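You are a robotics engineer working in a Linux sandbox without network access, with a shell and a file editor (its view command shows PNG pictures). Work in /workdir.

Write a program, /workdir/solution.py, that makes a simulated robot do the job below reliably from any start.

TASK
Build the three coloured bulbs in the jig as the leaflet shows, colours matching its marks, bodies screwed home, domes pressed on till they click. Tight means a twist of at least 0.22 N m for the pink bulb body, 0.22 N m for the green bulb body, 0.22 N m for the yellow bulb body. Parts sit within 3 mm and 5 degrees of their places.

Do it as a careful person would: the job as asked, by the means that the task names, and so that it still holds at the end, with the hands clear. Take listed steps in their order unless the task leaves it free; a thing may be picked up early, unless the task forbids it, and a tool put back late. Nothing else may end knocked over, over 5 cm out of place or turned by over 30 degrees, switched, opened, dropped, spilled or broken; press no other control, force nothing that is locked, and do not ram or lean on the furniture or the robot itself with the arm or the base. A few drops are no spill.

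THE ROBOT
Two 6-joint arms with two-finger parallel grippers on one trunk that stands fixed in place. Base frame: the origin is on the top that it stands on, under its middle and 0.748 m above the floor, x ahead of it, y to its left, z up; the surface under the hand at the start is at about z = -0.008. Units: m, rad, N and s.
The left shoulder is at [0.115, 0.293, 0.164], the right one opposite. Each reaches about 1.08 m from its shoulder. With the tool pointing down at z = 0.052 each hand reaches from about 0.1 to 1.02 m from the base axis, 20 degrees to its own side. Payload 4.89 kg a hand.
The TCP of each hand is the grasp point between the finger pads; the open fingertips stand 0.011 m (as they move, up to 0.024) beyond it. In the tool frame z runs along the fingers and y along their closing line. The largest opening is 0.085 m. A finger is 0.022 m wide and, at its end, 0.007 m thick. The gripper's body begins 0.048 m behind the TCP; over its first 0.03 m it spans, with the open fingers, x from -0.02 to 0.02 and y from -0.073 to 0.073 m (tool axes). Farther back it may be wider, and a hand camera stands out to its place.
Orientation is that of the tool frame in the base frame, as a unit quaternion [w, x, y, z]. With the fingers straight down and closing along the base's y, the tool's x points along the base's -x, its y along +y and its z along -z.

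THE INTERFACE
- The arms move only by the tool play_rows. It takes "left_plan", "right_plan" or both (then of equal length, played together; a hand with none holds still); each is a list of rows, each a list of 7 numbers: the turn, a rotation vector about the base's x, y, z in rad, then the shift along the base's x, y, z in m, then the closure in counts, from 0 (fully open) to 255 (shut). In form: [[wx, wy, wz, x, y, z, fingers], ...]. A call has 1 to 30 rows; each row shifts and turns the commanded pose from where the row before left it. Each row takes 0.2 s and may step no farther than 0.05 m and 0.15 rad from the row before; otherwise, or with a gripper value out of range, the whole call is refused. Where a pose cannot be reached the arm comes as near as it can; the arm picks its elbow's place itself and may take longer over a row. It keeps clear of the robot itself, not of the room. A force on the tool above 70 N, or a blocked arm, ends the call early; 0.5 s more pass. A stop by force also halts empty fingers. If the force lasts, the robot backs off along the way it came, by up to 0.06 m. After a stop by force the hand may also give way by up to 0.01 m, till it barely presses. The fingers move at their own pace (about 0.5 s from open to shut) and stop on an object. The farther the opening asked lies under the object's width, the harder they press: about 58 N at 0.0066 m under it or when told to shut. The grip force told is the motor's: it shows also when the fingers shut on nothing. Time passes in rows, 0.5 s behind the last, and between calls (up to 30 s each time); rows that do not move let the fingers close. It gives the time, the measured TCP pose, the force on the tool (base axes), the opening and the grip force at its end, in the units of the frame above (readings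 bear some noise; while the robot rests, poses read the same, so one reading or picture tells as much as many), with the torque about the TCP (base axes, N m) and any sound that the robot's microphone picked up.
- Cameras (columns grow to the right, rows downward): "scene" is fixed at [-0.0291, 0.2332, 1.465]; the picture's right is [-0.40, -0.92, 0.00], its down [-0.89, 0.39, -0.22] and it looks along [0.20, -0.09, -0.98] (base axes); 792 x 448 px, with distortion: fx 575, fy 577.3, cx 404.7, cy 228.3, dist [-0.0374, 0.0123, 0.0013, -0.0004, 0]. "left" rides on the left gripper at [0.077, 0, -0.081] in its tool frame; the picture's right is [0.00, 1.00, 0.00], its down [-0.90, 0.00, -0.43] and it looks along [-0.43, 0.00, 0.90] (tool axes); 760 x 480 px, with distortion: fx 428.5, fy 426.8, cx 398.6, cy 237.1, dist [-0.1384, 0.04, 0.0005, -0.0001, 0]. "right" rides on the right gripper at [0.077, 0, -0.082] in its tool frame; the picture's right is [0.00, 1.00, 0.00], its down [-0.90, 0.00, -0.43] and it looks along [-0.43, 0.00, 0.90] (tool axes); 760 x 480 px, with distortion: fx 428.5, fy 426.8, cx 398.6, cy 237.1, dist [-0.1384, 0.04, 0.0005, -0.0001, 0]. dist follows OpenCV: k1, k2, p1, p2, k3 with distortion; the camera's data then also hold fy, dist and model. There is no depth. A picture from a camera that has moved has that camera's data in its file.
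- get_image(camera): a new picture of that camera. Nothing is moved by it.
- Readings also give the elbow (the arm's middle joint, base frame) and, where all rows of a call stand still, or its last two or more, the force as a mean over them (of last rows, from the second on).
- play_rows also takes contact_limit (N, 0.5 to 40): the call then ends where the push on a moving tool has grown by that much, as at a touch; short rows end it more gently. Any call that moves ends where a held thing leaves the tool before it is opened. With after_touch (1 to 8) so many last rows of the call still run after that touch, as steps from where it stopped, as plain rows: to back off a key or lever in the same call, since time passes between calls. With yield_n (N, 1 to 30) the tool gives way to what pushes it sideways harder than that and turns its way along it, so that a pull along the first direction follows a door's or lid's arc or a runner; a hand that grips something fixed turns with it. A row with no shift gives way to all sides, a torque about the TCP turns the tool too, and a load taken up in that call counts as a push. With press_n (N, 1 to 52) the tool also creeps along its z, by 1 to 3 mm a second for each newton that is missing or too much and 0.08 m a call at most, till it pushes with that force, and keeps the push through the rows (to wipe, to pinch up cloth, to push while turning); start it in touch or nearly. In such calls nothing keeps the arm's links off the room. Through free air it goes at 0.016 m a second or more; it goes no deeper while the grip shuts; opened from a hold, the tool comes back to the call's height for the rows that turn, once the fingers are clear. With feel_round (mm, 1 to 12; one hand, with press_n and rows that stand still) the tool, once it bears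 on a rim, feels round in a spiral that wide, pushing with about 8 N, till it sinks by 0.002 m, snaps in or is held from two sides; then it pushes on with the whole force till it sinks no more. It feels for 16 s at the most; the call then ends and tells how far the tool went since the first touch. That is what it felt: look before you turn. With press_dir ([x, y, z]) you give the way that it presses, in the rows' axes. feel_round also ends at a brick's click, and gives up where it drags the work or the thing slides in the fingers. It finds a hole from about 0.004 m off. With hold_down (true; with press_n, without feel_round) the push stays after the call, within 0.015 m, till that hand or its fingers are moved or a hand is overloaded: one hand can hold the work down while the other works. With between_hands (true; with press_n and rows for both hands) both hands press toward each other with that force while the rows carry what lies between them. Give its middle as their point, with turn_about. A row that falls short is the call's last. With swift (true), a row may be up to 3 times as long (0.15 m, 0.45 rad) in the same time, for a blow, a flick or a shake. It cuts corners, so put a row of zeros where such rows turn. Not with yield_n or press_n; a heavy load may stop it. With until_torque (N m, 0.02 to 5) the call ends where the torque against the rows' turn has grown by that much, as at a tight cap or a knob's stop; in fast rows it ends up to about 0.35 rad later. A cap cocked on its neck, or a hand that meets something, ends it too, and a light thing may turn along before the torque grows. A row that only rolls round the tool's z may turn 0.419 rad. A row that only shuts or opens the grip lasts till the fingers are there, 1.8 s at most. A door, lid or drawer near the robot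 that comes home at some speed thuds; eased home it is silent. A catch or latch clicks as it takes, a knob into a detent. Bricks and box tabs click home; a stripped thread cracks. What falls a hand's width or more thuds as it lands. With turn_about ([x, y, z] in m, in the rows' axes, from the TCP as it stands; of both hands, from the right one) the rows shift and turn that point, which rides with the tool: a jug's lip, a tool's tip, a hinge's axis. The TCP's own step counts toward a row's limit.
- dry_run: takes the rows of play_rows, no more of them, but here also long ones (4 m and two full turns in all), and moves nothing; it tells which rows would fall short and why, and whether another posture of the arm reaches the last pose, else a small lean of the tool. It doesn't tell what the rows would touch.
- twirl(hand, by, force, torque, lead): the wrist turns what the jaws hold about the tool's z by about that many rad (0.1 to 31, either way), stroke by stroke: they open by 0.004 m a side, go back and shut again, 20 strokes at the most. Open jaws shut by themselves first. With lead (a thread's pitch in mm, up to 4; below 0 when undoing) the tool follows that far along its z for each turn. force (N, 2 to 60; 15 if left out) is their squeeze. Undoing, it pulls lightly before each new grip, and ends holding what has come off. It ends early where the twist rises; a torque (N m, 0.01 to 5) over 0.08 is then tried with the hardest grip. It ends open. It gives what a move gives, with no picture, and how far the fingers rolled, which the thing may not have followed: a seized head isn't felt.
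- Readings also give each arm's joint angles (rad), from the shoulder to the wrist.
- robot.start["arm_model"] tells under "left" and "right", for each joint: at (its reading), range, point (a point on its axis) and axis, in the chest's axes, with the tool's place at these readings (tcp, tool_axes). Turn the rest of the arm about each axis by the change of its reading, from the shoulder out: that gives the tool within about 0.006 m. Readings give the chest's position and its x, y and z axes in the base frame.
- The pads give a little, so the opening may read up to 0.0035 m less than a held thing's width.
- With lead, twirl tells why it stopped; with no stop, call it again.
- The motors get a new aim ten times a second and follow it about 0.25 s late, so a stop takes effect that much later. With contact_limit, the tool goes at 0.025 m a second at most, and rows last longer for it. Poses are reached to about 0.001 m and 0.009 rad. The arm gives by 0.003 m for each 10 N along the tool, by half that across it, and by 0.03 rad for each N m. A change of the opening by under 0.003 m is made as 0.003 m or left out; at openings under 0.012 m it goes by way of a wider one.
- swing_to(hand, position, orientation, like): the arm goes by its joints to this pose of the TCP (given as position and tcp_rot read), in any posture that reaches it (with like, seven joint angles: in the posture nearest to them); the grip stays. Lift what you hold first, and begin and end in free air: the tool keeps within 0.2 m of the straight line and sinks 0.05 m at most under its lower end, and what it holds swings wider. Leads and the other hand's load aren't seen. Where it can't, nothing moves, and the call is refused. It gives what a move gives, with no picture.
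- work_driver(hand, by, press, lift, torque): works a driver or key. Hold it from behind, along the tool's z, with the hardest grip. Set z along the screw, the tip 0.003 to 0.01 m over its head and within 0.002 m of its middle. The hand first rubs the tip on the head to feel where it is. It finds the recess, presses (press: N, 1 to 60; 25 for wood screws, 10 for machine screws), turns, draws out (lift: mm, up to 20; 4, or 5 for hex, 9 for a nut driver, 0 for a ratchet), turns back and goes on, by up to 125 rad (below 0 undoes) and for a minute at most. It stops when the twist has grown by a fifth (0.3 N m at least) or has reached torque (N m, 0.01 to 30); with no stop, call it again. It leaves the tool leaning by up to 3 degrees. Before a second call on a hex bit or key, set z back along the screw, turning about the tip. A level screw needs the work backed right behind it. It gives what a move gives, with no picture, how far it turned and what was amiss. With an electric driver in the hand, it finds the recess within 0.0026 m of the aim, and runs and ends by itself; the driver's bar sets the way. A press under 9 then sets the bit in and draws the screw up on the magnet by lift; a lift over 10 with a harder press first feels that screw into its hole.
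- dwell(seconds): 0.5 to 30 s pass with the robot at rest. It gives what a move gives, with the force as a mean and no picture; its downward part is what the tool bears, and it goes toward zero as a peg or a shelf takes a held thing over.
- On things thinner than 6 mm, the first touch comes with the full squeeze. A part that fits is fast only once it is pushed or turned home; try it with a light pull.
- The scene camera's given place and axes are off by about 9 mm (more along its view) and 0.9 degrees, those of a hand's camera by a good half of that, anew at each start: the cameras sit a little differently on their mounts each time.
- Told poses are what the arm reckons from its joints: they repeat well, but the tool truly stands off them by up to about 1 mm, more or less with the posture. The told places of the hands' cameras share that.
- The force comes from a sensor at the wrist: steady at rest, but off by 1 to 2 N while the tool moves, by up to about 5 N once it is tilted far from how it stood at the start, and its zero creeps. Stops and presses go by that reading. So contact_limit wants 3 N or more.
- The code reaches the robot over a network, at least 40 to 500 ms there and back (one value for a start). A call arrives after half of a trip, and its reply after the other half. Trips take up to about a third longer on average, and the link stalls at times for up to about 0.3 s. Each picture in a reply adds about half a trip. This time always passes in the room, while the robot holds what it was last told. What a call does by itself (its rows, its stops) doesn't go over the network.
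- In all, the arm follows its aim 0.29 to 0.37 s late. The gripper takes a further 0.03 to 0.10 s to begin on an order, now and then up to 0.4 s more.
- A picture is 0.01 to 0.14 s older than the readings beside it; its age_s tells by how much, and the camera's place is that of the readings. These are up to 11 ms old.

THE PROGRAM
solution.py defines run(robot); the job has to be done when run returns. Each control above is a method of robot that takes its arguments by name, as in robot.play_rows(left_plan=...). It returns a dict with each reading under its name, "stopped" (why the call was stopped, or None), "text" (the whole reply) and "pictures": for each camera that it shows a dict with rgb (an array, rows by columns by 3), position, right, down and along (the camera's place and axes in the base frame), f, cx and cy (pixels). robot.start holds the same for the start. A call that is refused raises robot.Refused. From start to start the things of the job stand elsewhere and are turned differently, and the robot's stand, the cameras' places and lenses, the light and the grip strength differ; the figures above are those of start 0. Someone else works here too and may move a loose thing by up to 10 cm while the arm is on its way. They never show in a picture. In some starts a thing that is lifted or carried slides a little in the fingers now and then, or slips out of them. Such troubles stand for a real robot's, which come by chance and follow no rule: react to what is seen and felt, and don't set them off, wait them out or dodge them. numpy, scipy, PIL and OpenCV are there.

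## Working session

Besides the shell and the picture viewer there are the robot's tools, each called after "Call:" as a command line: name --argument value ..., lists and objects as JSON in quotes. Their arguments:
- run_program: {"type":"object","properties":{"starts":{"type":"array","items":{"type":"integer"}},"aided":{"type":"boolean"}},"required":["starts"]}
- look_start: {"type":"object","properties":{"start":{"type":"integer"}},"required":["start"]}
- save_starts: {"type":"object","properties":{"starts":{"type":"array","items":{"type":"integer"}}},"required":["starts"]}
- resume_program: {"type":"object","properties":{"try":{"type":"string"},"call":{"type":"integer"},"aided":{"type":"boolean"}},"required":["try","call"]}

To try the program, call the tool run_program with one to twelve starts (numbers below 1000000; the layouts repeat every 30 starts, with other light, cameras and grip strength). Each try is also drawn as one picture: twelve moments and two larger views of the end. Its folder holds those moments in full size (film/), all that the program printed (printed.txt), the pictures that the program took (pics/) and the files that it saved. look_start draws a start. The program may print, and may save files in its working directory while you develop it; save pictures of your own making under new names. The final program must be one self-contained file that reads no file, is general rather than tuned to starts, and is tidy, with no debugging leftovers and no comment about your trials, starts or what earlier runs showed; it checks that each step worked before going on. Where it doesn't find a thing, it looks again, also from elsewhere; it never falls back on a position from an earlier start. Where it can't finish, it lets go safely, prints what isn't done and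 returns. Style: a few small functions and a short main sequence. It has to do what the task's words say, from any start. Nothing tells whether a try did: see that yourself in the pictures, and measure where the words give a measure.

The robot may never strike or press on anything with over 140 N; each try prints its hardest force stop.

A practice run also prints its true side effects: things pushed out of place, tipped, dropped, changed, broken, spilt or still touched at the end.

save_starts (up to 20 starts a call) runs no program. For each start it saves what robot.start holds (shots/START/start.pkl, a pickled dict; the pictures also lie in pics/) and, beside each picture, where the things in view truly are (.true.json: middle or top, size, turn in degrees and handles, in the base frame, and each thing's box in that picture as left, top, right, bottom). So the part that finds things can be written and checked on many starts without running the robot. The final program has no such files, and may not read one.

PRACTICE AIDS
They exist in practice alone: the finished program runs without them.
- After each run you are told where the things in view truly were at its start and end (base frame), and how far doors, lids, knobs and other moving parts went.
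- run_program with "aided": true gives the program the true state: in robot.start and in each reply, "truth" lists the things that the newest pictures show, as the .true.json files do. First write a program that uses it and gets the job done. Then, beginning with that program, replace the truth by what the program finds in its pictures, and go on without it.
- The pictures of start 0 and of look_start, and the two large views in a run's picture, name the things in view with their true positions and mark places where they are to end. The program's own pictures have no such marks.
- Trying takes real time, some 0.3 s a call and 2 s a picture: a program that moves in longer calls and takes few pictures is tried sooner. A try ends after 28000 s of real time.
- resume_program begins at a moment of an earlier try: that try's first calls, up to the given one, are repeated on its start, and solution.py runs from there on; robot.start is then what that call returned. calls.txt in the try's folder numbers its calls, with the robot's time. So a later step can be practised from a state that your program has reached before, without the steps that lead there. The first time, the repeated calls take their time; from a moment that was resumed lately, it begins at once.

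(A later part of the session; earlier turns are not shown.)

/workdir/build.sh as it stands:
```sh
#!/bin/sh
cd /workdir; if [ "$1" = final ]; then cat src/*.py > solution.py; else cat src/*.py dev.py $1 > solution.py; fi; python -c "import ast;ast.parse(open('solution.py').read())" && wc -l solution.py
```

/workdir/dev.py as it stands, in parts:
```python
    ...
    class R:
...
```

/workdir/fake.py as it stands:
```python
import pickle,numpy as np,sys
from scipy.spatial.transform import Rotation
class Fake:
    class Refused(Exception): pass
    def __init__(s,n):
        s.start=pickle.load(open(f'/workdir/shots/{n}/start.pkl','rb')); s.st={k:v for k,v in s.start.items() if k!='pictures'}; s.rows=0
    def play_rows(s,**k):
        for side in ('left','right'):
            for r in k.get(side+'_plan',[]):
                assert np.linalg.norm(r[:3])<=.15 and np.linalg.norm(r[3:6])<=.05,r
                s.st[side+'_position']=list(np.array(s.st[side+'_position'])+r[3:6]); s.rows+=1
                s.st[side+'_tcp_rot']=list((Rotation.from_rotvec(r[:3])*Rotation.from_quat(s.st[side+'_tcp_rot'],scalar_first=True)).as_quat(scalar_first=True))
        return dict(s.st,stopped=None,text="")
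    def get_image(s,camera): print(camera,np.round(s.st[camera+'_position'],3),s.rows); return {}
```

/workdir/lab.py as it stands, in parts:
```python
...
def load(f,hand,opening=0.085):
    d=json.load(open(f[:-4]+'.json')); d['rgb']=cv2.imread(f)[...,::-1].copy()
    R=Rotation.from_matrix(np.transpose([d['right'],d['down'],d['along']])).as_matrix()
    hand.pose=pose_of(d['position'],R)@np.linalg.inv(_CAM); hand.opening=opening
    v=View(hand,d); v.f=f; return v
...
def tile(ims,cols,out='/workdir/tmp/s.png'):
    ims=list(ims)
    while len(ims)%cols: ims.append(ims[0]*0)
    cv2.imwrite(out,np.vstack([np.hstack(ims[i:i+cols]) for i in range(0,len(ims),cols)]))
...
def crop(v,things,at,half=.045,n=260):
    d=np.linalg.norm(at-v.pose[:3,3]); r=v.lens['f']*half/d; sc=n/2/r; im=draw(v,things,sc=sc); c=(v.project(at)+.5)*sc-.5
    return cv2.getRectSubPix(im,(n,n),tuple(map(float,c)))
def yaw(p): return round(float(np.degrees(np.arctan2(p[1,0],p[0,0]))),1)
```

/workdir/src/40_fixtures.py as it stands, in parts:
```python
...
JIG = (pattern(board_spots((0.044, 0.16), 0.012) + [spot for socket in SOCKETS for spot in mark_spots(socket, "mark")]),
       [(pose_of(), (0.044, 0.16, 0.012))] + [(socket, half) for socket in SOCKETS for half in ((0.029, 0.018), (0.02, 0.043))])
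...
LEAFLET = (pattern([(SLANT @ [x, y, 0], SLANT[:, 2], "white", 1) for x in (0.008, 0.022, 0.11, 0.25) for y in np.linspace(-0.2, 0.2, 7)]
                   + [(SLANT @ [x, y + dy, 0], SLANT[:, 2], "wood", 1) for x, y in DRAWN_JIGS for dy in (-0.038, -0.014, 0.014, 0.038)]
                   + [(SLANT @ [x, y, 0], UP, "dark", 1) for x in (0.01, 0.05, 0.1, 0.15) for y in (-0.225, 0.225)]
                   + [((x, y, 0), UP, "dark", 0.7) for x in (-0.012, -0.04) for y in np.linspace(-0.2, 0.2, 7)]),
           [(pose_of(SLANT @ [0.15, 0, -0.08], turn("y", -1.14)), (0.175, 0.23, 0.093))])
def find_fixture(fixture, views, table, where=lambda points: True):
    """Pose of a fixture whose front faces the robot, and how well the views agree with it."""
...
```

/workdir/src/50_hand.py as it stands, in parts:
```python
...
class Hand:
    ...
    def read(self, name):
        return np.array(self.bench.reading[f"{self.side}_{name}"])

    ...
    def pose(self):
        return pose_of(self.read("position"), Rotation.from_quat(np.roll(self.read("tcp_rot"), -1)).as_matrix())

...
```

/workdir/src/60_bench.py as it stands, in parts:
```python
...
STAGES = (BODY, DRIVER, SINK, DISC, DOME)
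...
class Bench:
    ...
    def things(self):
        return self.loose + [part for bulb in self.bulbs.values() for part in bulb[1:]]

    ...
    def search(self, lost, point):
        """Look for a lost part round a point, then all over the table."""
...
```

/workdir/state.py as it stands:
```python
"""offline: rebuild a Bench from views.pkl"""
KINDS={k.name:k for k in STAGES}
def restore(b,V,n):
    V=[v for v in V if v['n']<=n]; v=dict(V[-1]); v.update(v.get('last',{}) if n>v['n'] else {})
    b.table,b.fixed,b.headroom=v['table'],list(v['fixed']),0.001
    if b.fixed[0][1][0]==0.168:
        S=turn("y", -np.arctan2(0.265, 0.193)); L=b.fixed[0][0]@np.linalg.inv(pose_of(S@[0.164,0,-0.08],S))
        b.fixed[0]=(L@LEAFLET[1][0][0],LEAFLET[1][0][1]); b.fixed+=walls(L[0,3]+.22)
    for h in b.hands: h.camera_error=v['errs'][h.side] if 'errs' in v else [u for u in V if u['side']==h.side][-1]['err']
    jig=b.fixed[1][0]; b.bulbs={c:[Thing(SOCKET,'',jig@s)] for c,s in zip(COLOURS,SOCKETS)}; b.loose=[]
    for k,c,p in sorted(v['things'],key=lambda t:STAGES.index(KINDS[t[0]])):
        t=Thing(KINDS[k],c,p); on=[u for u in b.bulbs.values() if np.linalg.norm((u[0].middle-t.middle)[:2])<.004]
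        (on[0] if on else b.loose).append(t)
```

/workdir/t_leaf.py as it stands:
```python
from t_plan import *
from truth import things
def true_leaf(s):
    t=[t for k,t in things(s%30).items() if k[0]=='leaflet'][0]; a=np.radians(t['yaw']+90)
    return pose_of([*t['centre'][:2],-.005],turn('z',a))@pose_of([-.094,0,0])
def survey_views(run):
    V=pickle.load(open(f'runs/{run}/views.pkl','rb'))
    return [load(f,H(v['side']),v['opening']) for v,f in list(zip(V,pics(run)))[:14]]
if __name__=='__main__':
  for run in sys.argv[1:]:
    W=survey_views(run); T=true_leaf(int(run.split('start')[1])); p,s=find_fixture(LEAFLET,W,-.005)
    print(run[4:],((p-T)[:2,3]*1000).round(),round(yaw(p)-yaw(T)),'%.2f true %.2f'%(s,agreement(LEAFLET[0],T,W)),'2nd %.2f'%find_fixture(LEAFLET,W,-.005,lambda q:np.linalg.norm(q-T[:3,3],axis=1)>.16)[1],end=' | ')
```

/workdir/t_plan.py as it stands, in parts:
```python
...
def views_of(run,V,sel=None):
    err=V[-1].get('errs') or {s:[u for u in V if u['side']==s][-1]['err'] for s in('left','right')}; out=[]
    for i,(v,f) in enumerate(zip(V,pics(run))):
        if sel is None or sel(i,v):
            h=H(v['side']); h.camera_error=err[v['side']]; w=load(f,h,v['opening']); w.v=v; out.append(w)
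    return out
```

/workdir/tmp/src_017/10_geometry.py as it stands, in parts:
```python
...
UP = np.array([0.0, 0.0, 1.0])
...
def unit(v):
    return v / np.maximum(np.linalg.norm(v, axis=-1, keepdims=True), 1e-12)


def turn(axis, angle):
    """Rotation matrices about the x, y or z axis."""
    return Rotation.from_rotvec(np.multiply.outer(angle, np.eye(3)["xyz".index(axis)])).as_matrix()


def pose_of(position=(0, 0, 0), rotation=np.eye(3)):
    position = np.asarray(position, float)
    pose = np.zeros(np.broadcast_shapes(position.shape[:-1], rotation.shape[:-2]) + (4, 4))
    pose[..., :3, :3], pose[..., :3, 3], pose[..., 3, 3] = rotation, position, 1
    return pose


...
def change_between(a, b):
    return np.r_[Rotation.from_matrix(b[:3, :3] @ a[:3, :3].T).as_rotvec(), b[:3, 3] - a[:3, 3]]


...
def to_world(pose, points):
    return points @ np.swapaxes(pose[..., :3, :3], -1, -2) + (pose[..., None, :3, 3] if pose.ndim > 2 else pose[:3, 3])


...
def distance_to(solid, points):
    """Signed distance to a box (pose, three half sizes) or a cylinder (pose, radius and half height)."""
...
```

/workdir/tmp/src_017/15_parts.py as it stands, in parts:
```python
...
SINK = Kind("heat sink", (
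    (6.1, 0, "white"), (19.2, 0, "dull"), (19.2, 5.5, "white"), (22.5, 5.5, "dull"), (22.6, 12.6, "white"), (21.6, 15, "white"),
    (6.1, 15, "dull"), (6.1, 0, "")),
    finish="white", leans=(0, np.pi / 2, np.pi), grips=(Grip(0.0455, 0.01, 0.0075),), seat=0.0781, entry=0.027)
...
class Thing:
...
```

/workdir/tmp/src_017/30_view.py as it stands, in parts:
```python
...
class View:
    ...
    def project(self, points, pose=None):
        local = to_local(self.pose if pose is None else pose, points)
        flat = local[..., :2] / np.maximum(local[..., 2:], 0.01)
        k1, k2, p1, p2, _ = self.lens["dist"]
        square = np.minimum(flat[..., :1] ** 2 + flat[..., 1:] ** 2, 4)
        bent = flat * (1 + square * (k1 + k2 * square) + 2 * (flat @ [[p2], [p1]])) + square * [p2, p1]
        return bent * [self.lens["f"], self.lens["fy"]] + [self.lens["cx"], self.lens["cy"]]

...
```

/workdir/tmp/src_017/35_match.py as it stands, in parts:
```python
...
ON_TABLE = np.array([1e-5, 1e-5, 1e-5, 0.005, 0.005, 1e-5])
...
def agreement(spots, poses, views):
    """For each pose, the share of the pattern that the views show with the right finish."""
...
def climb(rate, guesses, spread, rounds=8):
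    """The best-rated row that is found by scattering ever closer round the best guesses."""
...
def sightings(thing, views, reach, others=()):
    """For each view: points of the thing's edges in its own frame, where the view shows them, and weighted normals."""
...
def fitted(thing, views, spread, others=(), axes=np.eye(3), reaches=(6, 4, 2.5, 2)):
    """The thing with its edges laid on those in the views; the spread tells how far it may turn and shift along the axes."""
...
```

```bash
cd /workdir && cat lab.py | head -60; cat truth.py; nproc; cat > t_leaf2.py <<'E'
from t_leaf import *
for run in sys.argv[1:]:
    W=survey_views(run); T=true_leaf(int(run.split('start')[1])); jig,js=find_fixture(JIG,W,-.005)
    t0=time.time(); p,s=find_fixture(LEAFLET,W,-.005,lambda q: distance_to((jig,(0.38,1)),q)<0)
    print(run[4:],T[:2,3].round(2),round(yaw(T)),'jig',jig[:2,3].round(2),round(yaw(jig)),'err',((p-T)[:2,3]*1000).round(),round(yaw(p)-yaw(T)),'%.2f true %.2f'%(s,agreement(LEAFLET[0],T,W)),'%.1fs'%(time.time()-t0))
E
./build.sh; ls runs | grep -E "01[567]" | xargs -P 4 -n 4 python t_leaf2.py
```

```text
"""offline helper: loads src pieces and saved pictures"""
import glob,json,sys,time,pickle,os
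exec(''.join(open(f).read() for f in sorted(glob.glob('/workdir/src/*.py'))))
np.set_printoptions(precision=4,suppress=True,linewidth=170)
_CAM=pose_of([0.077,0,-0.0813],Rotation.from_matrix(np.array([[0,1,0],[-.9027,0,-.4302],[-.4302,0,.9027]]).T).as_matrix())
class H:
    def __init__(s,side): s.side=side; s.camera_error=np.zeros(6)
    balls=Hand.balls
def load(f,hand,opening=0.085):
    d=json.load(open(f[:-4]+'.json')); d['rgb']=cv2.imread(f)[...,::-1].copy()
    R=Rotation.from_matrix(np.transpose([d['right'],d['down'],d['along']])).as_matrix()
    hand.pose=pose_of(d['position'],R)@np.linalg.inv(_CAM); hand.opening=opening
    v=View(hand,d); v.f=f; return v
def pics(run,side='*'): return [f for f in sorted(glob.glob(f'/workdir/runs/{run}/pics/*_{side}.png'),key=lambda f:int(f.split('/')[-1].split('_')[0])) if '/000_' not in f and 'scene' not in f]
def tile(ims,cols,out='/workdir/tmp/s.png'):
    ims=list(ims)
    while len(ims)%cols: ims.append(ims[0]*0)
    cv2.imwrite(out,np.vstack([np.hstack(ims[i:i+cols]) for i in range(0,len(ims),cols)]))
def classes(v):
    C=np.array([(180,50,255),(0,200,0),(0,230,255),(255,60,0),(20,60,110),(255,255,255)],float)
    im=np.clip(v.finishes[...,:6].astype(float)@C,0,255).astype(np.uint8)
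    im=np.maximum(im,v.lens['rgb'][...,::-1]//3); m=(v.free<1).astype(np.uint8)
    im[cv2.dilate(m,np.ones((3,3)))>m]=(0,0,255); return im
def draw(v,things=(),fix=(),sc=1):
    im=v.lens['rgb'][...,::-1].copy(); im=cv2.resize(im,None,fx=sc,fy=sc,interpolation=cv2.INTER_CUBIC if sc>1 else cv2.INTER_AREA)
    def dots(P,c):
        for x,y in (v.project(P)+.5)*sc-.5:
            if abs(x)<5000 and abs(y)<5000: cv2.circle(im,(int(x*16),int(y*16)),12,c,-1,cv2.LINE_AA,4)
    for t in things: dots(t.contour(v,[u for u in things if u is not t and np.linalg.norm(u.middle-t.middle)<.15])[0],(0,0,255))
    for f,p in fix: dots(to_world(p,f[0][0]),(255,255,0))
    return im
def crop(v,things,at,half=.045,n=260):
    d=np.linalg.norm(at-v.pose[:3,3]); r=v.lens['f']*half/d; sc=n/2/r; im=draw(v,things,sc=sc); c=(v.project(at)+.5)*sc-.5
    return cv2.getRectSubPix(im,(n,n),tuple(map(float,c)))
def yaw(p): return round(float(np.degrees(np.arctan2(p[1,0],p[0,0]))),1)
import json,pickle,glob,os
def things(s):
    T={}
    for c in ('scene','left','right'):
        for t in json.load(open(f'/workdir/shots/{s}/pics/000_{c}.true.json'))['things']:
            T[(t['name'],tuple(t['centre']))]=t
    return T
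2
1435 solution.py
start11 [0.59 0.02] -7 jig [0.31 0.11] -13 err [ 6. -2.] -1 0.78 true 0.71 2.7s
start15 [ 0.58 -0.16] 0 jig [ 0.28 -0.09] 2 err [-0.  1.] 0 0.89 true 0.88 1.6s
start17 [0.61 0.07] -10 jig [0.33 0.01] -9 err [-1. -2.] 0 0.77 true 0.75 2.3s
start2 [0.57 0.15] 0 jig [0.29 0.19] -1 err [3. 2.] 0 0.81 true 0.76 1.9s
start15 [ 0.58 -0.16] 0 jig [ 0.28 -0.09] 2 err [-0.  0.] 0 0.89 true 0.88 2.3s
start20 [ 0.55 -0.13] -5 jig [ 0.27 -0.08] -13 err [ 0. -2.] 1 0.84 true 0.81 1.8s
start3 [0.6  0.13] 5 jig [0.31 0.07] 11 err [1. 1.] 1 0.84 true 0.80 2.4s
start9 [ 0.58 -0.05] 15 jig [ 0.32 -0.08] 10 err [-1.  1.] 0 0.87 true 0.85 1.5s
start20 [ 0.55 -0.13] -5 jig [ 0.27 -0.08] -13 err [ 1. -3.] 1 0.84 true 0.81 2.7s
start22 [ 0.56 -0.1 ] 9 jig [ 0.32 -0.17] 8 err [ 4. -0.] -1 0.81 true 0.75 2.1s
start4 [0.56 0.06] -7 jig [0.28 0.06] -12 err [ 2. -4.] 0 0.76 true 0.73 1.9s
start7 [ 0.54 -0.03] 12 jig [0.26 0.08] 1 err [1. 3.] 0 0.77 true 0.74 1.2s
start0 [ 0.57 -0.07] -12 jig [0.29 0.04] -11 err [-3. -0.] 0 0.85 true 0.82 2.5s
start3 [0.6  0.13] 5 jig [0.31 0.07] 10 err [1. 1.] 1 0.84 true 0.80 2.2s
start5 [ 0.58 -0.09] 1 jig [0.3  0.01] -1 err [-1.  4.] 0 0.84 true 0.82 2.0s
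start9 [ 0.58 -0.05] 15 jig [ 0.32 -0.08] 10 err [-1.  2.] 0 0.88 true 0.86 1.3s
```

```bash
cd /workdir && cat > t_leaf2.py <<'E'
from t_leaf import *
for run in sys.argv[1:]:
    W=survey_views(run); T=true_leaf(int(run.split('start')[1])); jig,js=find_fixture(JIG,W,-.005)
    def poses(rows): return pose_of(rows * [1, 1, 0] + UP * -.005, turn("z", rows[..., 2]))
    rng=np.random.default_rng(1); out=[]
    for k in range(5):
        g=np.mgrid[0.1:0.8:0.02, -0.5:0.5:0.03, -1.2:1.21:0.2].reshape(3, -1).T+rng.random(3)*[.02,.03,.2]
        g=g[distance_to((jig,(0.38,1)),g*[1,1,0])<0]
        r=agreement(LEAFLET[0],poses(g),W); o=np.argsort(-r)[:200]; near=np.linalg.norm(g[o,:2]-T[:2,3],axis=1)<.04
        p=poses(climb(lambda rows: agreement(LEAFLET[0], poses(rows), W), g[o], [0.012, 0.02, 0.1], 12))
        out.append('%d/%d:%.0f'%(near.argmax(),near[:10].sum(),1000*np.linalg.norm((p-T)[:2,3])))
    p2,s2=find_fixture(LEAFLET,W,-.005,lambda q: (distance_to((jig,(0.38,1)),q)<0)&(np.linalg.norm(q-T[:3,3],axis=1)>.08))
    print(run[4:],out,'2nd',((p2-T)[:2,3]*1000).round(),'%.2f'%s2,'best %.2f'%agreement(LEAFLET[0],p,W))
E
ls runs | grep -E "01[567]" | xargs -P 2 -n 4 python t_leaf2.py
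```

```text
start15 ['0/2:0', '0/2:1', '0/3:1', '0/3:1', '2/4:0'] 2nd [  0. -26.] 0.76 best 0.89
start20 ['0/4:3', '0/2:3', '0/2:2', '3/3:3', '0/2:3'] 2nd [-324.  -98.] 0.64 best 0.84
start3 ['0/4:1', '0/3:1', '0/2:1', '0/3:1', '2/4:2'] 2nd [-364. -357.] 0.60 best 0.84
start9 ['0/4:2', '1/1:1', '1/2:1', '0/3:2', '0/3:1'] 2nd [-333. -163.] 0.63 best 0.87
start0 ['1/2:3', '0/4:3', '0/4:3', '0/3:3', '0/2:3'] 2nd [-472.    9.] 0.64 best 0.85
start3 ['0/4:1', '0/3:1', '0/2:1', '0/3:1', '2/4:1'] 2nd [-203.  177.] 0.61 best 0.84
start5 ['1/2:4', '0/3:4', '0/3:4', '0/4:4', '0/3:4'] 2nd [-246. -217.] 0.63 best 0.84
start9 ['0/4:2', '1/2:2', '1/2:1', '0/2:2', '0/2:2'] 2nd [-366. -158.] 0.63 best 0.88
start20 ['0/4:3', '0/2:2', '0/2:3', '3/3:3', '0/2:3'] 2nd [-435.  -87.] 0.64 best 0.84
start22 ['7/1:4', '0/3:4', '0/3:4', '0/2:4', '0/2:4'] 2nd [-285. -150.] 0.66 best 0.81
start4 ['0/1:4', '0/2:4', '0/2:4', '0/2:4', '0/2:4'] 2nd [-320. -295.] 0.61 best 0.76
start7 ['0/3:3', '0/2:3', '0/3:3', '0/4:3', '0/2:3'] 2nd [-287.  275.] 0.63 best 0.78
start11 ['13/0:6', '0/3:6', '0/3:7', '0/1:6', '1/1:6'] 2nd [-336.  140.] 0.64 best 0.78
start15 ['0/2:1', '0/2:1', '0/2:1', '0/3:0', '2/4:0'] 2nd [-410.  -52.] 0.63 best 0.89
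start17 ['0/3:2', '0/2:2', '3/1:2', '0/2:2', '0/3:2'] 2nd [-352. -318.] 0.62 best 0.77
start2 ['0/3:4', '35/0:576', '21/0:342', '0/3:4', '0/3:4'] 2nd [-321.   90.] 0.64 best 0.81
```

```bash
cd /workdir && cat > tmp/a.py <<'E'
from t_leaf import *
o=[]
for s in range(30):
    th=things(s); j=[t for k,t in th.items() if 'jig' in k[0]]
    try: T=true_leaf(s)
    except IndexError: continue
    if j: o.append(np.r_[T[:2,3]-j[0]['centre'][:2],yaw(T)])
o=np.array(o); print(len(o),o.min(0),o.max(0))
E
PYTHONPATH=. python tmp/a.py; cat ed.py
```

```text
import glob,re
def sub(a,b,files=None):
    hit=[f for f in (files or sorted(glob.glob('/workdir/src/*.py'))) if a in open(f).read()]
    assert len(hit)==1 and open(hit[0]).read().count(a)==1,(hit,a[:60])
    s=open(hit[0]).read(); open(hit[0],'w').write(s.replace(a,b))
def redef(new,name=None):
    """replace a top-level function or a method by its new text"""
    new=new.strip('\n'); m=re.search(r'^( *)def (\w+)',name or new,re.M); ind,name=m.groups()
    pat=re.compile(rf'^{ind}def {name}\(.*\n(?:(?:\n)*{ind} +.*(?:\n|$))*',re.M)
    hit=[f for f in sorted(glob.glob('/workdir/src/*.py')) if pat.search(open(f).read())]
    assert len(hit)==1,(name,hit); s=open(hit[0]).read(); assert len(pat.findall(s))==1,name
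    open(hit[0],'w').write(pat.sub(lambda m:new+'\n',s))Traceback (most recent call last):
  File "/workdir/tmp/a.py", line 1, in <module>
    from t_leaf import *
  File "/workdir/t_leaf.py", line 1, in <module>
    from t_plan import *
  File "/workdir/t_plan.py", line 1, in <module>
    from lab import *
  File "/workdir/lab.py", line 3, in <module>
    exec(''.join(open(f).read() for f in sorted(glob.glob('/workdir/src/*.py'))))
    ~~~~^^^^^^^^^^^^^^^^^^^^^^^^^^^^^^^^^^^^^^^^^^^^^^^^^^^^^^^^^^^^^^^^^^^^^^^^^
  File "<string>", line 6, in <module>
ModuleNotFoundError: No module named 'cv2'
```

```bash
cd /workdir && grep -n "==== " runs/017_start15/log.txt | cut -c1-120; awk '/==== heat sink/{c++} c>=1' runs/017_start15/log.txt | grep -n "" | sed -e 's/| true \[[^]]*\]//; s/fitted //' | cut -c1-170 | sed -n 1,110p
```

```text
21:  177.6 c69 plan_grasp ==== green bulb body [ 0.358 -0.14   0.012] right tilt 17 open 0.046
26:  227.5 c86 plan_grasp ==== green bulb body [ 0.358 -0.14   0.011] right tilt 15 open 0.036
35:  278.0 c110 plan_grasp ==== green bulb body [ 0.496 -0.121  0.012] right tilt 31 open 0.077
43:  306.3 c125 plan_grasp ==== green bulb body [ 0.5   -0.12   0.023] right tilt 0 open 0.077
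61:  402.0 c168 plan_grasp ==== pink bulb body [0.299 0.107 0.023] left tilt 0 open 0.077
79:  513.9 c214 plan_grasp ==== yellow bulb body [0.243 0.232 0.023] left tilt 0 open 0.077
97:  610.4 c255 plan_grasp ==== bulb driver [0.229 0.153 0.019] left tilt 0 open 0.034
108:  639.0 c272 plan_grasp ==== bulb driver [0.466 0.239 0.019] left tilt 0 open 0.034
119:  668.2 c289 plan_grasp ==== bulb driver [0.166 0.296 0.019] right tilt 0 open 0.034
130:  726.2 c311 plan_grasp ==== heat sink [ 0.156  0.029 -0.   ] left tilt 0 open 0.068
160:  827.3 c364 plan_grasp ==== heat sink [ 0.29  0.15 -0.  ] left tilt 0 open 0.068
171:  853.0 c381 plan_grasp ==== heat sink [ 0.509  0.024 -0.   ] left tilt 0 open 0.068
202:  939.5 c431 plan_grasp ==== heat sink [ 0.14  0.   -0.  ] left tilt 0 open 0.068
234: 1028.6 c482 plan_grasp ==== heat sink [ 0.14  0.   -0.  ] left tilt 0 open 0.068
249: 1066.0 c505 plan_grasp ==== heat sink [ 0.145  0.156 -0.   ] left tilt 0 open 0.068
260: 1095.6 c522 plan_grasp ==== pink light disc [ 0.361 -0.505 -0.002] right tilt 0 open 0.041
271: 1145.3 c543 plan_grasp ==== green light disc [ 0.505 -0.285 -0.002] right tilt 0 open 0.041
275: 1173.8 c557 plan_grasp ==== green light disc [ 0.501 -0.217 -0.002] right tilt 0 open 0.041
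286: 1201.9 c574 plan_grasp ==== yellow light disc [ 0.173 -0.254 -0.002] left tilt 0 open 0.041
297: 1255.3 c596 plan_grasp ==== pink bulb dome [ 0.374 -0.349  0.013] right tilt 0 open 0.077
311: 1317.5 c624 plan_grasp ==== green bulb dome [ 0.059 -0.248  0.013] left tilt 0 open 0.077
325: 1383.8 c651 plan_grasp ==== yellow bulb dome [ 0.15  -0.118  0.013] right tilt 0 open 0.077
1:  726.2 c311 plan_grasp ==== heat sink [ 0.156  0.029 -0.   ] left tilt 0 open 0.068
2:  750.4 c318 confirm heat sink sc 0.79 d [0.6, -0.6, 0.0] lean 0.0  tilt 0 err [0.1, -0.9, -0.2]
3:  754.4 c320 feel False off [0.4, -0.1, 0.4] F [0.5 0.7 1.1]
4:  754.4 c321 confirm heat sink sc 0.75 d [0.2, -0.2, 0.0] lean 0.0  tilt 0 err [0.3, -1.1, -0.2]
5:  757.1 c323 close_on 0.0447 54.7
6:  759.0 c324 feel False off [-0.3, 0.4, -0.1] F [ 0.5  0.1 -0.1]
7:  762.6 c326 check_load heat sink sc 0.64 0.73 0.73 lean 1.3 0.0447 54.8  tilt 0 err [0.0, 0.4, 2.4]
8:  762.6 c326 seat_of pink bulb body sc 0.82 d [0.4, -0.2, 0.0] lean 0.0  tilt 0 err [0.7, -0.8, 0.1]
9:  766.9 c328 feel False off [-0.4, -0.2, 0.6] F [0.3 0.8 0.7]
10:  768.2 c329 feel True off [-0.4, 0.3, 11.1] F [0.1 1.1 1. ]
11:  772.0 c332 check_load heat sink sc 0.71 0.73 0.73 lean 1.4 0.0447 54.7  tilt 0 err [-0.8, -0.3, 2.5]
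12:  772.0 c332 seat_of pink bulb body sc 0.81 d [0.2, -0.2, 0.0] lean 0.0  tilt 0 err [0.5, -0.8, 0.1]
13:  776.2 c334 feel False off [-0.3, -0.3, 0.4] F [0.1 0.8 0.8]
14:  777.5 c335 feel True off [-0.6, 0.1, 10.9] F [-0.1  1.   1. ]
15:  781.3 c338 check_load heat sink sc 0.73 0.72 0.72 lean 1.5 0.0447 54.6  tilt 0 err [-0.0, -0.3, 2.2]
16:  781.3 c338 seat_of pink bulb body sc 0.81 d [0.4, -0.4, 0.0] lean 0.0  tilt 0 err [0.7, -1.0, 0.1]
17:  785.9 c340 feel True off [0.4, -0.4, 0.9] F [0.  0.  1.3]
18:  789.6 c343 check_load heat sink sc 0.71 0.70 0.71 lean 1.4 0.0441 51.6  tilt 0 err [-0.1, -0.4, 2.7]
19:  789.6 c343 seat_of pink bulb body sc 0.83 d [0.4, -0.4, 0.0] lean 0.0  tilt 0 err [0.7, -1.0, 0.1]
20:  793.7 c345 feel False off [-0.4, 0.2, 0.2] F [0.1 0.1 1.5]
21:  795.0 c346 feel True off [-1.1, 0.0, 10.7] F [-0.5  0.1  1.4]
22:  798.8 c349 check_load heat sink sc 0.74 0.73 0.74 lean 0.9 0.0441 51.5  tilt 1 err [-0.1, -0.0, 2.4]
23:  798.8 c349 seat_of pink bulb body sc 0.80 d [0.1, -0.3, 0.0] lean 0.0  tilt 0 err [0.4, -1.0, 0.1]
24:  803.1 c351 feel True off [0.3, -0.4, 0.8] F [0.4 0.6 1.3]
25:  806.9 c354 check_load heat sink sc 0.69 0.70 0.70 lean 1.3 0.0441 51.7  tilt 0 err [-0.3, -0.2, 2.2]
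26:  806.9 c354 seat_of pink bulb body sc 0.81 d [0.3, -0.2, 0.0] lean 0.0  tilt 0 err [0.6, -0.8, 0.1]
27:  811.3 c356 feel True off [0.1, 0.4, 1.0] F [-0.2 -0.1  1.2]
28:  815.1 c358 TROUBLE in insert : the heat sink does not go in ['0.69', '0.70', '0.70'] [([0.285, 0.006, 0.145], 0.0441, 51.5)]
29:  818.8 c360 check_load heat sink sc 0.79 0.79 0.78 lean 0.1 0.0441 51.0  tilt 2 err [0.1, -0.1, 2.1]
30:  823.7 c362 feel True off [0.3, -0.1, 3.3] F [0.7 0.1 0.9]
31:  827.3 c364 plan_grasp ==== heat sink [ 0.29  0.15 -0.  ] left tilt 0 open 0.068
32:  830.9 c367 confirm heat sink sc 0.79 d [1.2, -0.8, 0.0] lean 0.0  tilt 0 err [1.2, -0.8, -0.2]
33:  834.9 c369 feel False off [-0.1, -0.1, 0.2] F [0.4 0.3 0.6]
34:  834.9 c370 confirm heat sink sc 0.76 d [0.1, 0.0, 0.0] lean 0.0  tilt 0 err [1.3, -0.8, -0.2]
35:  837.6 c372 close_on 0.0447 53.8
36:  839.4 c373 feel False off [-0.6, -0.1, 0.3] F [ 0.5  0.3 -0.4]
37:  843.0 c375 check_load heat sink sc 0.70 0.75 0.76 lean 0.3 0.0447 54.0  tilt 0 err [0.8, -1.0, 0.2]
38:  843.0 c375 seat_of pink bulb body sc 0.79 d [0.4, -0.3, 0.0] lean 0.0  tilt 0 err [0.7, -0.9, 0.1]
39:  847.3 c377 feel False off [0.0, 0.3, 0.5] F [0.3 0.1 0.7]
40:  849.4 c378 feel True off [0.0, -0.4, 4.9] F [0.6 0.4 1.3]
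41:  853.0 c381 check_built heat sink sc 0.56 d [0.1, -0.7, 0.5] lean 0.4  tilt 0 err [0.4, -1.3, 0.4]
42:  853.0 c381 plan_grasp ==== heat sink [ 0.509  0.024 -0.   ] left tilt 0 open 0.068
43:  857.7 c384 confirm heat sink sc 0.68 d [1.3, -0.4, 0.0] lean 0.0  tilt 0 err [1.3, -0.7, -0.2]
44:  861.8 c386 feel False off [-0.2, -0.2, 0.0] F [0.4 0.1 0.5]
45:  861.8 c387 confirm heat sink sc 0.62 d [0.3, -0.2, 0.0] lean 0.0  tilt 0 err [1.6, -0.9, -0.2]
46:  864.6 c389 close_on 0.0455 60.0
47:  866.4 c390 feel False off [-0.1, -0.0, 0.5] F [ 0.2  0.  -0.1]
48:  870.5 c392 check_load heat sink sc 0.69 0.79 0.79 lean 1.7 0.0455 60.2  tilt 0 err [0.5, 0.2, 2.1]
49:  870.5 c392 seat_of green bulb body sc 0.85 d [1.0, -1.2, 0.0] lean 0.0  tilt 0 err [0.5, -1.0, 0.1]
50:  874.7 c394 feel False off [0.2, 0.3, 0.6] F [0.  0.4 0.5]
51:  876.0 c395 feel True off [-0.1, 0.7, 11.2] F [-0.4  0.8  1. ]
52:  879.9 c398 check_load heat sink sc 0.78 0.78 0.78 lean 1.7 0.0455 60.3  tilt 0 err [-0.4, 0.4, 1.9]
53:  879.9 c398 seat_of green bulb body sc 0.84 d [1.0, -1.2, 0.0] lean 0.0  tilt 0 err [0.5, -1.0, 0.1]
54:  883.9 c400 feel False off [-0.1, -0.1, 0.6] F [0.1 0.6 1.1]
55:  885.3 c401 feel True off [-0.1, 0.5, 10.8] F [0.4 1.2 1.2]
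56:  889.0 c404 check_load heat sink sc 0.80 0.78 0.79 lean 1.6 0.0455 60.2  tilt 0 err [-0.7, -0.1, 2.6]
57:  889.0 c404 seat_of green bulb body sc 0.83 d [0.7, -1.0, 0.0] lean 0.0  tilt 0 err [0.2, -0.8, 0.1]
58:  893.3 c406 feel False off [0.4, -0.0, 1.0] F [0.  0.2 2.1]
59:  894.6 c407 feel True off [0.4, -0.0, 12.1] F [0.2 0.  1.5]
60:  898.4 c410 check_load heat sink sc 0.80 0.79 0.79 lean 1.6 0.0455 60.6  tilt 0 err [-0.3, -0.3, 2.0]
61:  898.4 c410 seat_of green bulb body sc 0.83 d [1.1, -1.0, 0.0] lean 0.0  tilt 0 err [0.6, -0.8, 0.1]
62:  902.7 c412 feel False off [-0.4, -0.0, 0.4] F [-0.1  0.5  2.3]
63:  904.0 c413 feel True off [-1.1, 0.2, 10.7] F [ 0.  -0.1  1.8]
64:  907.8 c416 check_load heat sink sc 0.78 0.78 0.79 lean 1.4 0.0455 60.4  tilt 0 err [-0.3, 0.4, 3.0]
65:  907.8 c416 seat_of green bulb body sc 0.79 d [0.7, -0.9, 0.0] lean 0.0  tilt 0 err [0.2, -0.7, 0.1]
66:  912.2 c418 feel True off [0.6, 0.1, 0.6] F [ 0.4 -0.2  0.8]
67:  916.0 c421 check_load heat sink sc 0.77 0.78 0.77 lean 1.5 0.0455 60.8  tilt 0 err [-0.1, -0.3, 2.5]
68:  916.0 c421 seat_of green bulb body sc 0.81 d [0.7, -1.2, 0.0] lean 0.0  tilt 0 err [0.2, -1.0, 0.1]
69:  920.5 c423 feel True off [0.4, 0.4, 1.1] F [0.1 0.4 0.5]
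70:  924.3 c425 TROUBLE in insert : the heat sink does not go in ['0.77', '0.78', '0.77'] [([0.285, -0.096, 0.144], 0.0455, 60.3)]
71:  931.0 c427 check_load heat sink sc 0.74 0.76 0.75 lean 0.1 0.0455 59.7  tilt 2 err [1.6, -1.2, 2.3]
72:  935.9 c429 feel True off [0.4, -0.1, 3.9] F [0.3 0.2 0.8]
73:  939.5 c431 plan_grasp ==== heat sink [ 0.14  0.   -0.  ] left tilt 0 open 0.068
74:  943.9 c434 confirm heat sink sc 0.78 d [-1.3, 0.7, 0.0] lean 0.0  tilt 0 err [-0.3, -1.3, -0.2]
75:  948.0 c436 feel False off [-0.1, -0.1, -0.2] F [0.1 0.2 0.6]
76:  948.0 c437 confirm heat sink sc 0.76 d [0.1, 0.1, 0.0] lean 0.0  tilt 0 err [-0.2, -1.2, -0.2]
77:  950.8 c439 close_on 0.0447 56.7
78:  952.8 c440 feel False off [-0.2, 0.3, -0.5] F [0.5 0.2 0.1]
79:  957.9 c442 check_load heat sink sc 0.72 0.79 0.80 lean 2.0 0.0447 55.9  tilt 0 err [-0.6, 0.5, 2.3]
80:  957.9 c442 seat_of green bulb body sc 0.83 d [0.8, -1.2, 0.0] lean 0.0  tilt 0 err [0.3, -1.0, 0.1]
81:  962.1 c444 feel False off [-0.5, -0.0, 0.5] F [0.5 0.4 0.3]
82:  963.6 c445 feel True off [-0.6, 0.5, 10.2] F [0.3 1.  0.9]
83:  967.4 c448 check_load heat sink sc 0.79 0.78 0.78 lean 1.7 0.0447 56.5  tilt 0 err [-0.1, -0.1, 2.0]
84:  967.4 c448 seat_of green bulb body sc 0.83 d [0.9, -1.2, 0.0] lean 0.0  tilt 0 err [0.4, -1.0, 0.1]
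85:  971.7 c450 feel False off [0.2, -0.2, 0.2] F [0.3 0.5 0.4]
86:  973.1 c451 feel True off [-0.2, 0.2, 10.7] F [-0.2  0.9  0.8]
87:  976.9 c454 check_load heat sink sc 0.79 0.78 0.59 lean 1.7 0.0447 56.1  tilt 0 err [-0.3, 0.3, 2.3]
88:  976.9 c454 seat_of green bulb body sc 0.83 d [0.8, -1.2, 0.0] lean 0.0  tilt 0 err [0.4, -1.0, 0.1]
89:  981.1 c456 feel False off [0.1, -0.5, 0.9] F [-0.3  0.9  2.3]
90:  982.4 c457 feel True off [0.1, -0.4, 11.9] F [0.3 0.4 1.3]
91:  986.2 c460 check_load heat sink sc 0.79 0.78 0.78 lean 1.7 0.0447 56.1  tilt 0 err [-0.6, 0.4, 2.2]
92:  986.2 c460 seat_of green bulb body sc 0.83 d [0.8, -1.2, 0.0] lean 0.0  tilt 0 err [0.4, -1.0, 0.1]
93:  990.5 c462 feel False off [0.1, 0.0, 0.4] F [-1.7  0.7  3. ]
94:  991.9 c463 feel True off [-0.6, 0.3, 9.9] F [-0.5  0.7  0.5]
95:  995.7 c466 check_load heat sink sc 0.79 0.78 0.77 lean 1.7 0.0447 57.0  tilt 0 err [0.2, -0.1, 2.3]
96:  995.7 c466 seat_of green bulb body sc 0.81 d [0.9, -1.2, 0.0] lean 0.0  tilt 0 err [0.4, -1.0, 0.1]
97: 1000.0 c468 feel False off [0.2, -0.1, 0.4] F [0.4 0.1 0. ]
98: 1001.3 c469 feel True off [0.2, 0.5, 10.3] F [0.4 0.6 0.7]
99: 1005.1 c472 check_load heat sink sc 0.77 0.77 0.57 lean 1.7 0.0447 56.3  tilt 0 err [-0.4, -0.2, 2.3]
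100: 1005.1 c472 seat_of green bulb body sc 0.81 d [0.7, -1.2, 0.0] lean 0.0  tilt 0 err [0.2, -1.0, 0.1]
101: 1009.6 c474 feel True off [-0.0, 0.0, 0.9] F [-0.4  0.4  0.9]
102: 1013.4 c476 TROUBLE in insert : the heat sink does not go in ['0.77', '0.77', '0.57'] [([0.286, -0.097, 0.144], 0.0447, 55.8)]
103: 1020.1 c478 check_load heat sink sc 0.77 0.77 0.77 lean 0.6 0.0447 56.0  tilt 2 err [0.9, -0.9, 1.7]
104: 1025.0 c480 feel True off [0.4, -0.2, 3.7] F [ 0.3 -0.1  1.1]
105: 1028.6 c482 plan_grasp ==== heat sink [ 0.14  0.   -0.  ] left tilt 0 open 0.068
106: 1032.2 c485 confirm heat sink sc 0.72 d [-0.8, 0.1, 0.0] lean 0.0  tilt 0 err [0.2, -0.9, -0.2]
107: 1036.2 c487 feel False off [-0.1, -0.4, 0.3] F [ 0.3 -0.1  0.4]
108: 1036.2 c488 confirm heat sink sc 0.72 d [-0.4, 0.4, 0.0] lean 0.0  tilt 0 err [-0.2, -0.5, -0.2]
109: 1038.8 c490 close_on 0.0435 49.3
110: 1040.9 c491 feel False off [-0.3, 0.1, 0.4] F [ 0.1 -0.2 -0.2]
```

```bash
cd /workdir && python - < tmp/a.py; cat > tmp/b.py <<'E'
from t_plan import *
run='017_start15'; V=pickle.load(open(f'runs/{run}/views.pkl','rb'))
W=views_of(run,V,lambda i,v:v['n'] in (326,392))
ims=[]
for w in W:
    k,c,p=w.v['load']; t=Thing(SINK,'',w.v['pose']@p)
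    ims+=[crop(w,[],t.middle,.03,600),crop(w,[t],t.middle,.03,600)]
tile(ims,2)
E
python - < tmp/b.py
```

```text
Traceback (most recent call last):
  File "<stdin>", line 8, in <module>
ValueError: zero-size array to reduction operation minimum which has no identity
```

View /workdir/tmp/s.png

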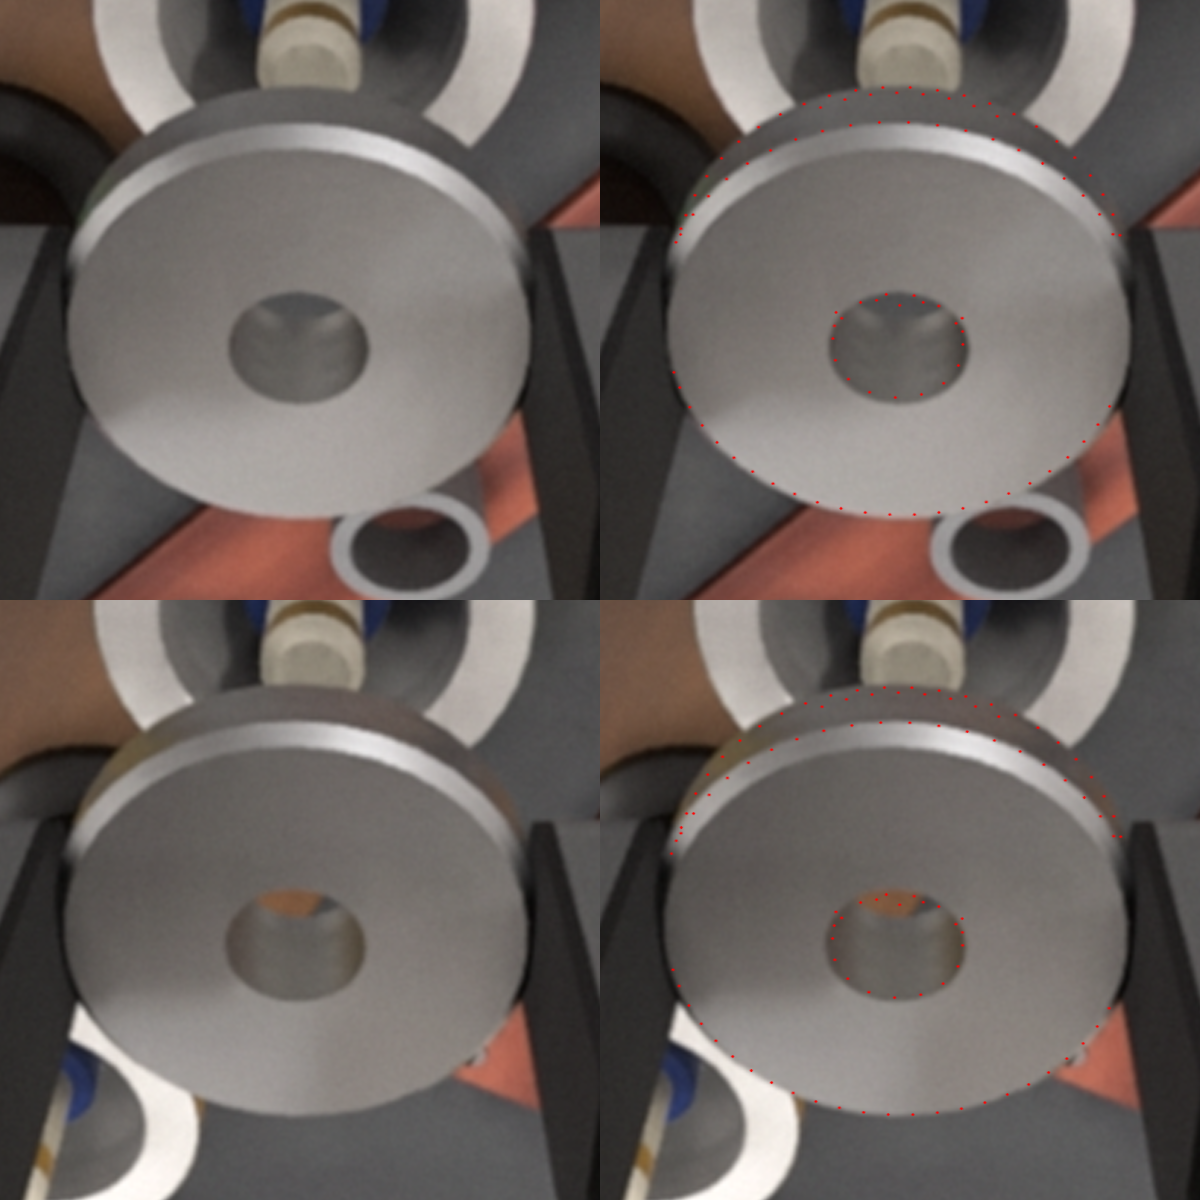

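```bash
cd /workdir && python -c "
from truth import *
print(set(k[0] for k in things(3)))
print([t for k,t in things(3).items() if k[0]=='heat sink'][0])"
```

```text
{'green bulb body', 'pink bulb body', 'yellow bulb dome', 'pink bulb dome', 'heat sink', 'green bulb dome', 'pink light disc', 'green light disc', 'bulb driver', 'yellow light disc', 'leaflet'}
{'name': 'heat sink', 'centre': [0.345, 0.312, 0.005], 'size': [0.046, 0.044, 0.015], 'yaw': 15.0, 'tilt': 0, 'foot_top_z': [-0.003, 0.012]}
```

```bash
cd /workdir && cat > t_prof.py <<'E'
"""collect close views of upright parts standing on the table (2nd confirm) -> tmp/close.pkl"""
from t_plan import *
import re
K={k.name:k for k in STAGES}
def close_views(runs,kind):
    out=[]
    for run in runs:
        V=pickle.load(open(f'runs/{run}/views.pkl','rb')); L=open(f'runs/{run}/log.txt').read().split('\n')
        ns={}
        for l in L:
            m=re.search(r' c(\d+) fitted confirm (.*) sc ([\d.]+) .*lean 0.0',l)
            if m and kind.name in m[2] and float(m[3])>.5: ns[int(m[1])]=m[2]
        for w in views_of(run,V,lambda i,v:v['n'] in ns):
            ts=[Thing(K[k],c,p) for k,c,p in w.v['things'] if k==kind.name]
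            t=min(ts,key=lambda t:np.linalg.norm(t.middle-w.v['pose'][:3,3]))
            if np.linalg.norm(t.middle-w.pose[:3,3])<.2: w.finishes=None; out.append((w,t))
    return out
def refit(kind,data,params,rounds=(3,2.5,2,2)):
    """params: list of lists of (corner index, 0 radius/1 height) moved together"""
    ts=[replace(t,kind=kind) for w,t in data]
    for reach in rounds:
        A,B=[],[]
        for i,(w,_) in enumerate(data):
            t=ts[i]=fitted(replace(ts[i],kind=kind),[w],ON_TABLE,reaches=(6,4,2.5) if reach==rounds[0] else (2,))
            for view,pts,pix,nrm in sightings(t,[w],reach):
                rh=np.c_[np.hypot(pts[:,0],pts[:,1]),pts[:,2]]; C=kind.corners; S=np.diff(C,axis=0); f=rh[:,None]-C[:-1]
                sh=np.clip((f*S).sum(-1)/(S**2).sum(-1),0,1); d=np.linalg.norm(f-sh[...,None]*S,axis=-1); j=d.argmin(1); sh=sh[np.arange(len(j)),j]
                mis=lambda P:((view.project(to_world(t.pose,P))-pix)*nrm).sum(1); b=mis(pts); cols=[]
                for p in params:
                    D=np.zeros_like(pts)
                    for c,ax in p:
                        wgt=(j==c)*(1-sh)+(j+1==c)*sh
                        D+=wgt[:,None]*(UP if ax else unit(pts*[1,1,0]))
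                    cols.append((mis(pts+1e-4*D)-b)*10)
                N=np.transpose([(mis(pts+1e-4*e)-b)*10 for e in np.eye(3)[:2]]); W=1/np.sqrt(1+(b/1.)**2)
                J=np.transpose(cols)*W[:,None]; N=N*W[:,None]; b=b*W; Q=np.linalg.qr(N)[0]
                A.append(J-Q@(Q.T@J)); B.append(b-Q@(Q.T@b))
        A=np.vstack(A); B=np.concatenate(B); x=-np.linalg.solve(A.T@A+20*np.eye(len(params)),A.T@B)
        o=[list(c) for c in kind.outline]
        for p,v in zip(params,x):
            for c,ax in p: o[c][ax]=round(o[c][ax]+1.3*float(v),2)
        kind=replace(kind,outline=tuple(map(tuple,o)))
        print('score %.3f'%np.mean([t.score for t in ts]),[tuple(c[:2]) for c in o])
    return kind
def bias(kind,data):
    o=[]
    for w,t in data:
        t=fitted(replace(t,kind=kind),[w],ON_TABLE); R=w.v['pose'][:3,:3]
        u=fitted(t,[w],[0.03, 0.2, 1e-5, 0.006, 0.002, 0.006], axes=R, reaches=(20, 12, 8, 5, 3, 2))
        if np.linalg.norm(t.middle-w.v['pose'][:3,3])<.036: o.append(np.r_[(u.pose[:3,3]-t.pose[:3,3])@R*1000,np.degrees(change_between(t.pose,u.pose)[:3]@R[:,1]),t.score,u.score-t.score])
    o=np.array(o); print(len(o),'median',np.median(o,0).round(2),'p90abs',np.percentile(abs(o),90,axis=0).round(2))
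RUNS=['017_start15','017_start11','017_start2','017_start7','017_start22','017_start17','017_start20']
E
cat > tmp/b.py <<'E'
from t_prof import *
D=close_views(RUNS,SINK); print(len(D)); bias(SINK,D)
k=replace(SINK,outline=((6.6, 0, "white"), (19.2, 0, "dull"), (19.2, 5.5, "white"), (22.9, 5.5, "dull"), (22.9, 13.8, "pale"), (21.6, 15, "white"),(6.6, 15, "dull"), (6.6, 0, "")))
k=refit(k,D,[[(0,0),(7,0)],[(6,0)],[(1,0),(2,0)],[(2,1),(3,1)],[(3,0),(4,0)],[(4,1)],[(5,0)]],(3,2.5,2,2,2,2))
bias(k,D)
E
time python - < tmp/b.py
```

```text
54
26 median [ 1.49  0.01 -1.67  1.61  0.77  0.05] p90abs [1.68 0.14 1.99 1.81 0.8  0.1 ]
score 0.812 [(6.57, 0), (19.74, 0), (19.74, 5.78), (23.04, 5.78), (23.04, 13.15), (21.56, 15), (6.28, 15), (6.57, 0)]
score 0.820 [(6.7, 0), (20.16, 0), (20.16, 5.7), (23.0, 5.7), (23.0, 13.07), (21.56, 15), (6.33, 15), (6.7, 0)]
score 0.830 [(6.92, 0), (20.34, 0), (20.34, 5.68), (22.99, 5.68), (22.99, 13.05), (21.56, 15), (6.33, 15), (6.92, 0)]
score 0.833 [(7.13, 0), (20.48, 0), (20.48, 5.67), (22.99, 5.67), (22.99, 13.04), (21.56, 15), (6.33, 15), (7.13, 0)]
score 0.839 [(7.2, 0), (20.58, 0), (20.58, 5.67), (22.99, 5.67), (22.99, 13.04), (21.56, 15), (6.33, 15), (7.2, 0)]
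score 0.835 [(7.22, 0), (20.66, 0), (20.66, 5.66), (22.99, 5.66), (22.99, 13.04), (21.56, 15), (6.33, 15), (7.22, 0)]
26 median [ 0.09  0.   -0.06  0.1   0.83 -0.  ] p90abs [0.31 0.07 0.54 0.25 0.86 0.01]
real	0m7.434s
user	0m7.274s
sys	0m0.351s
```

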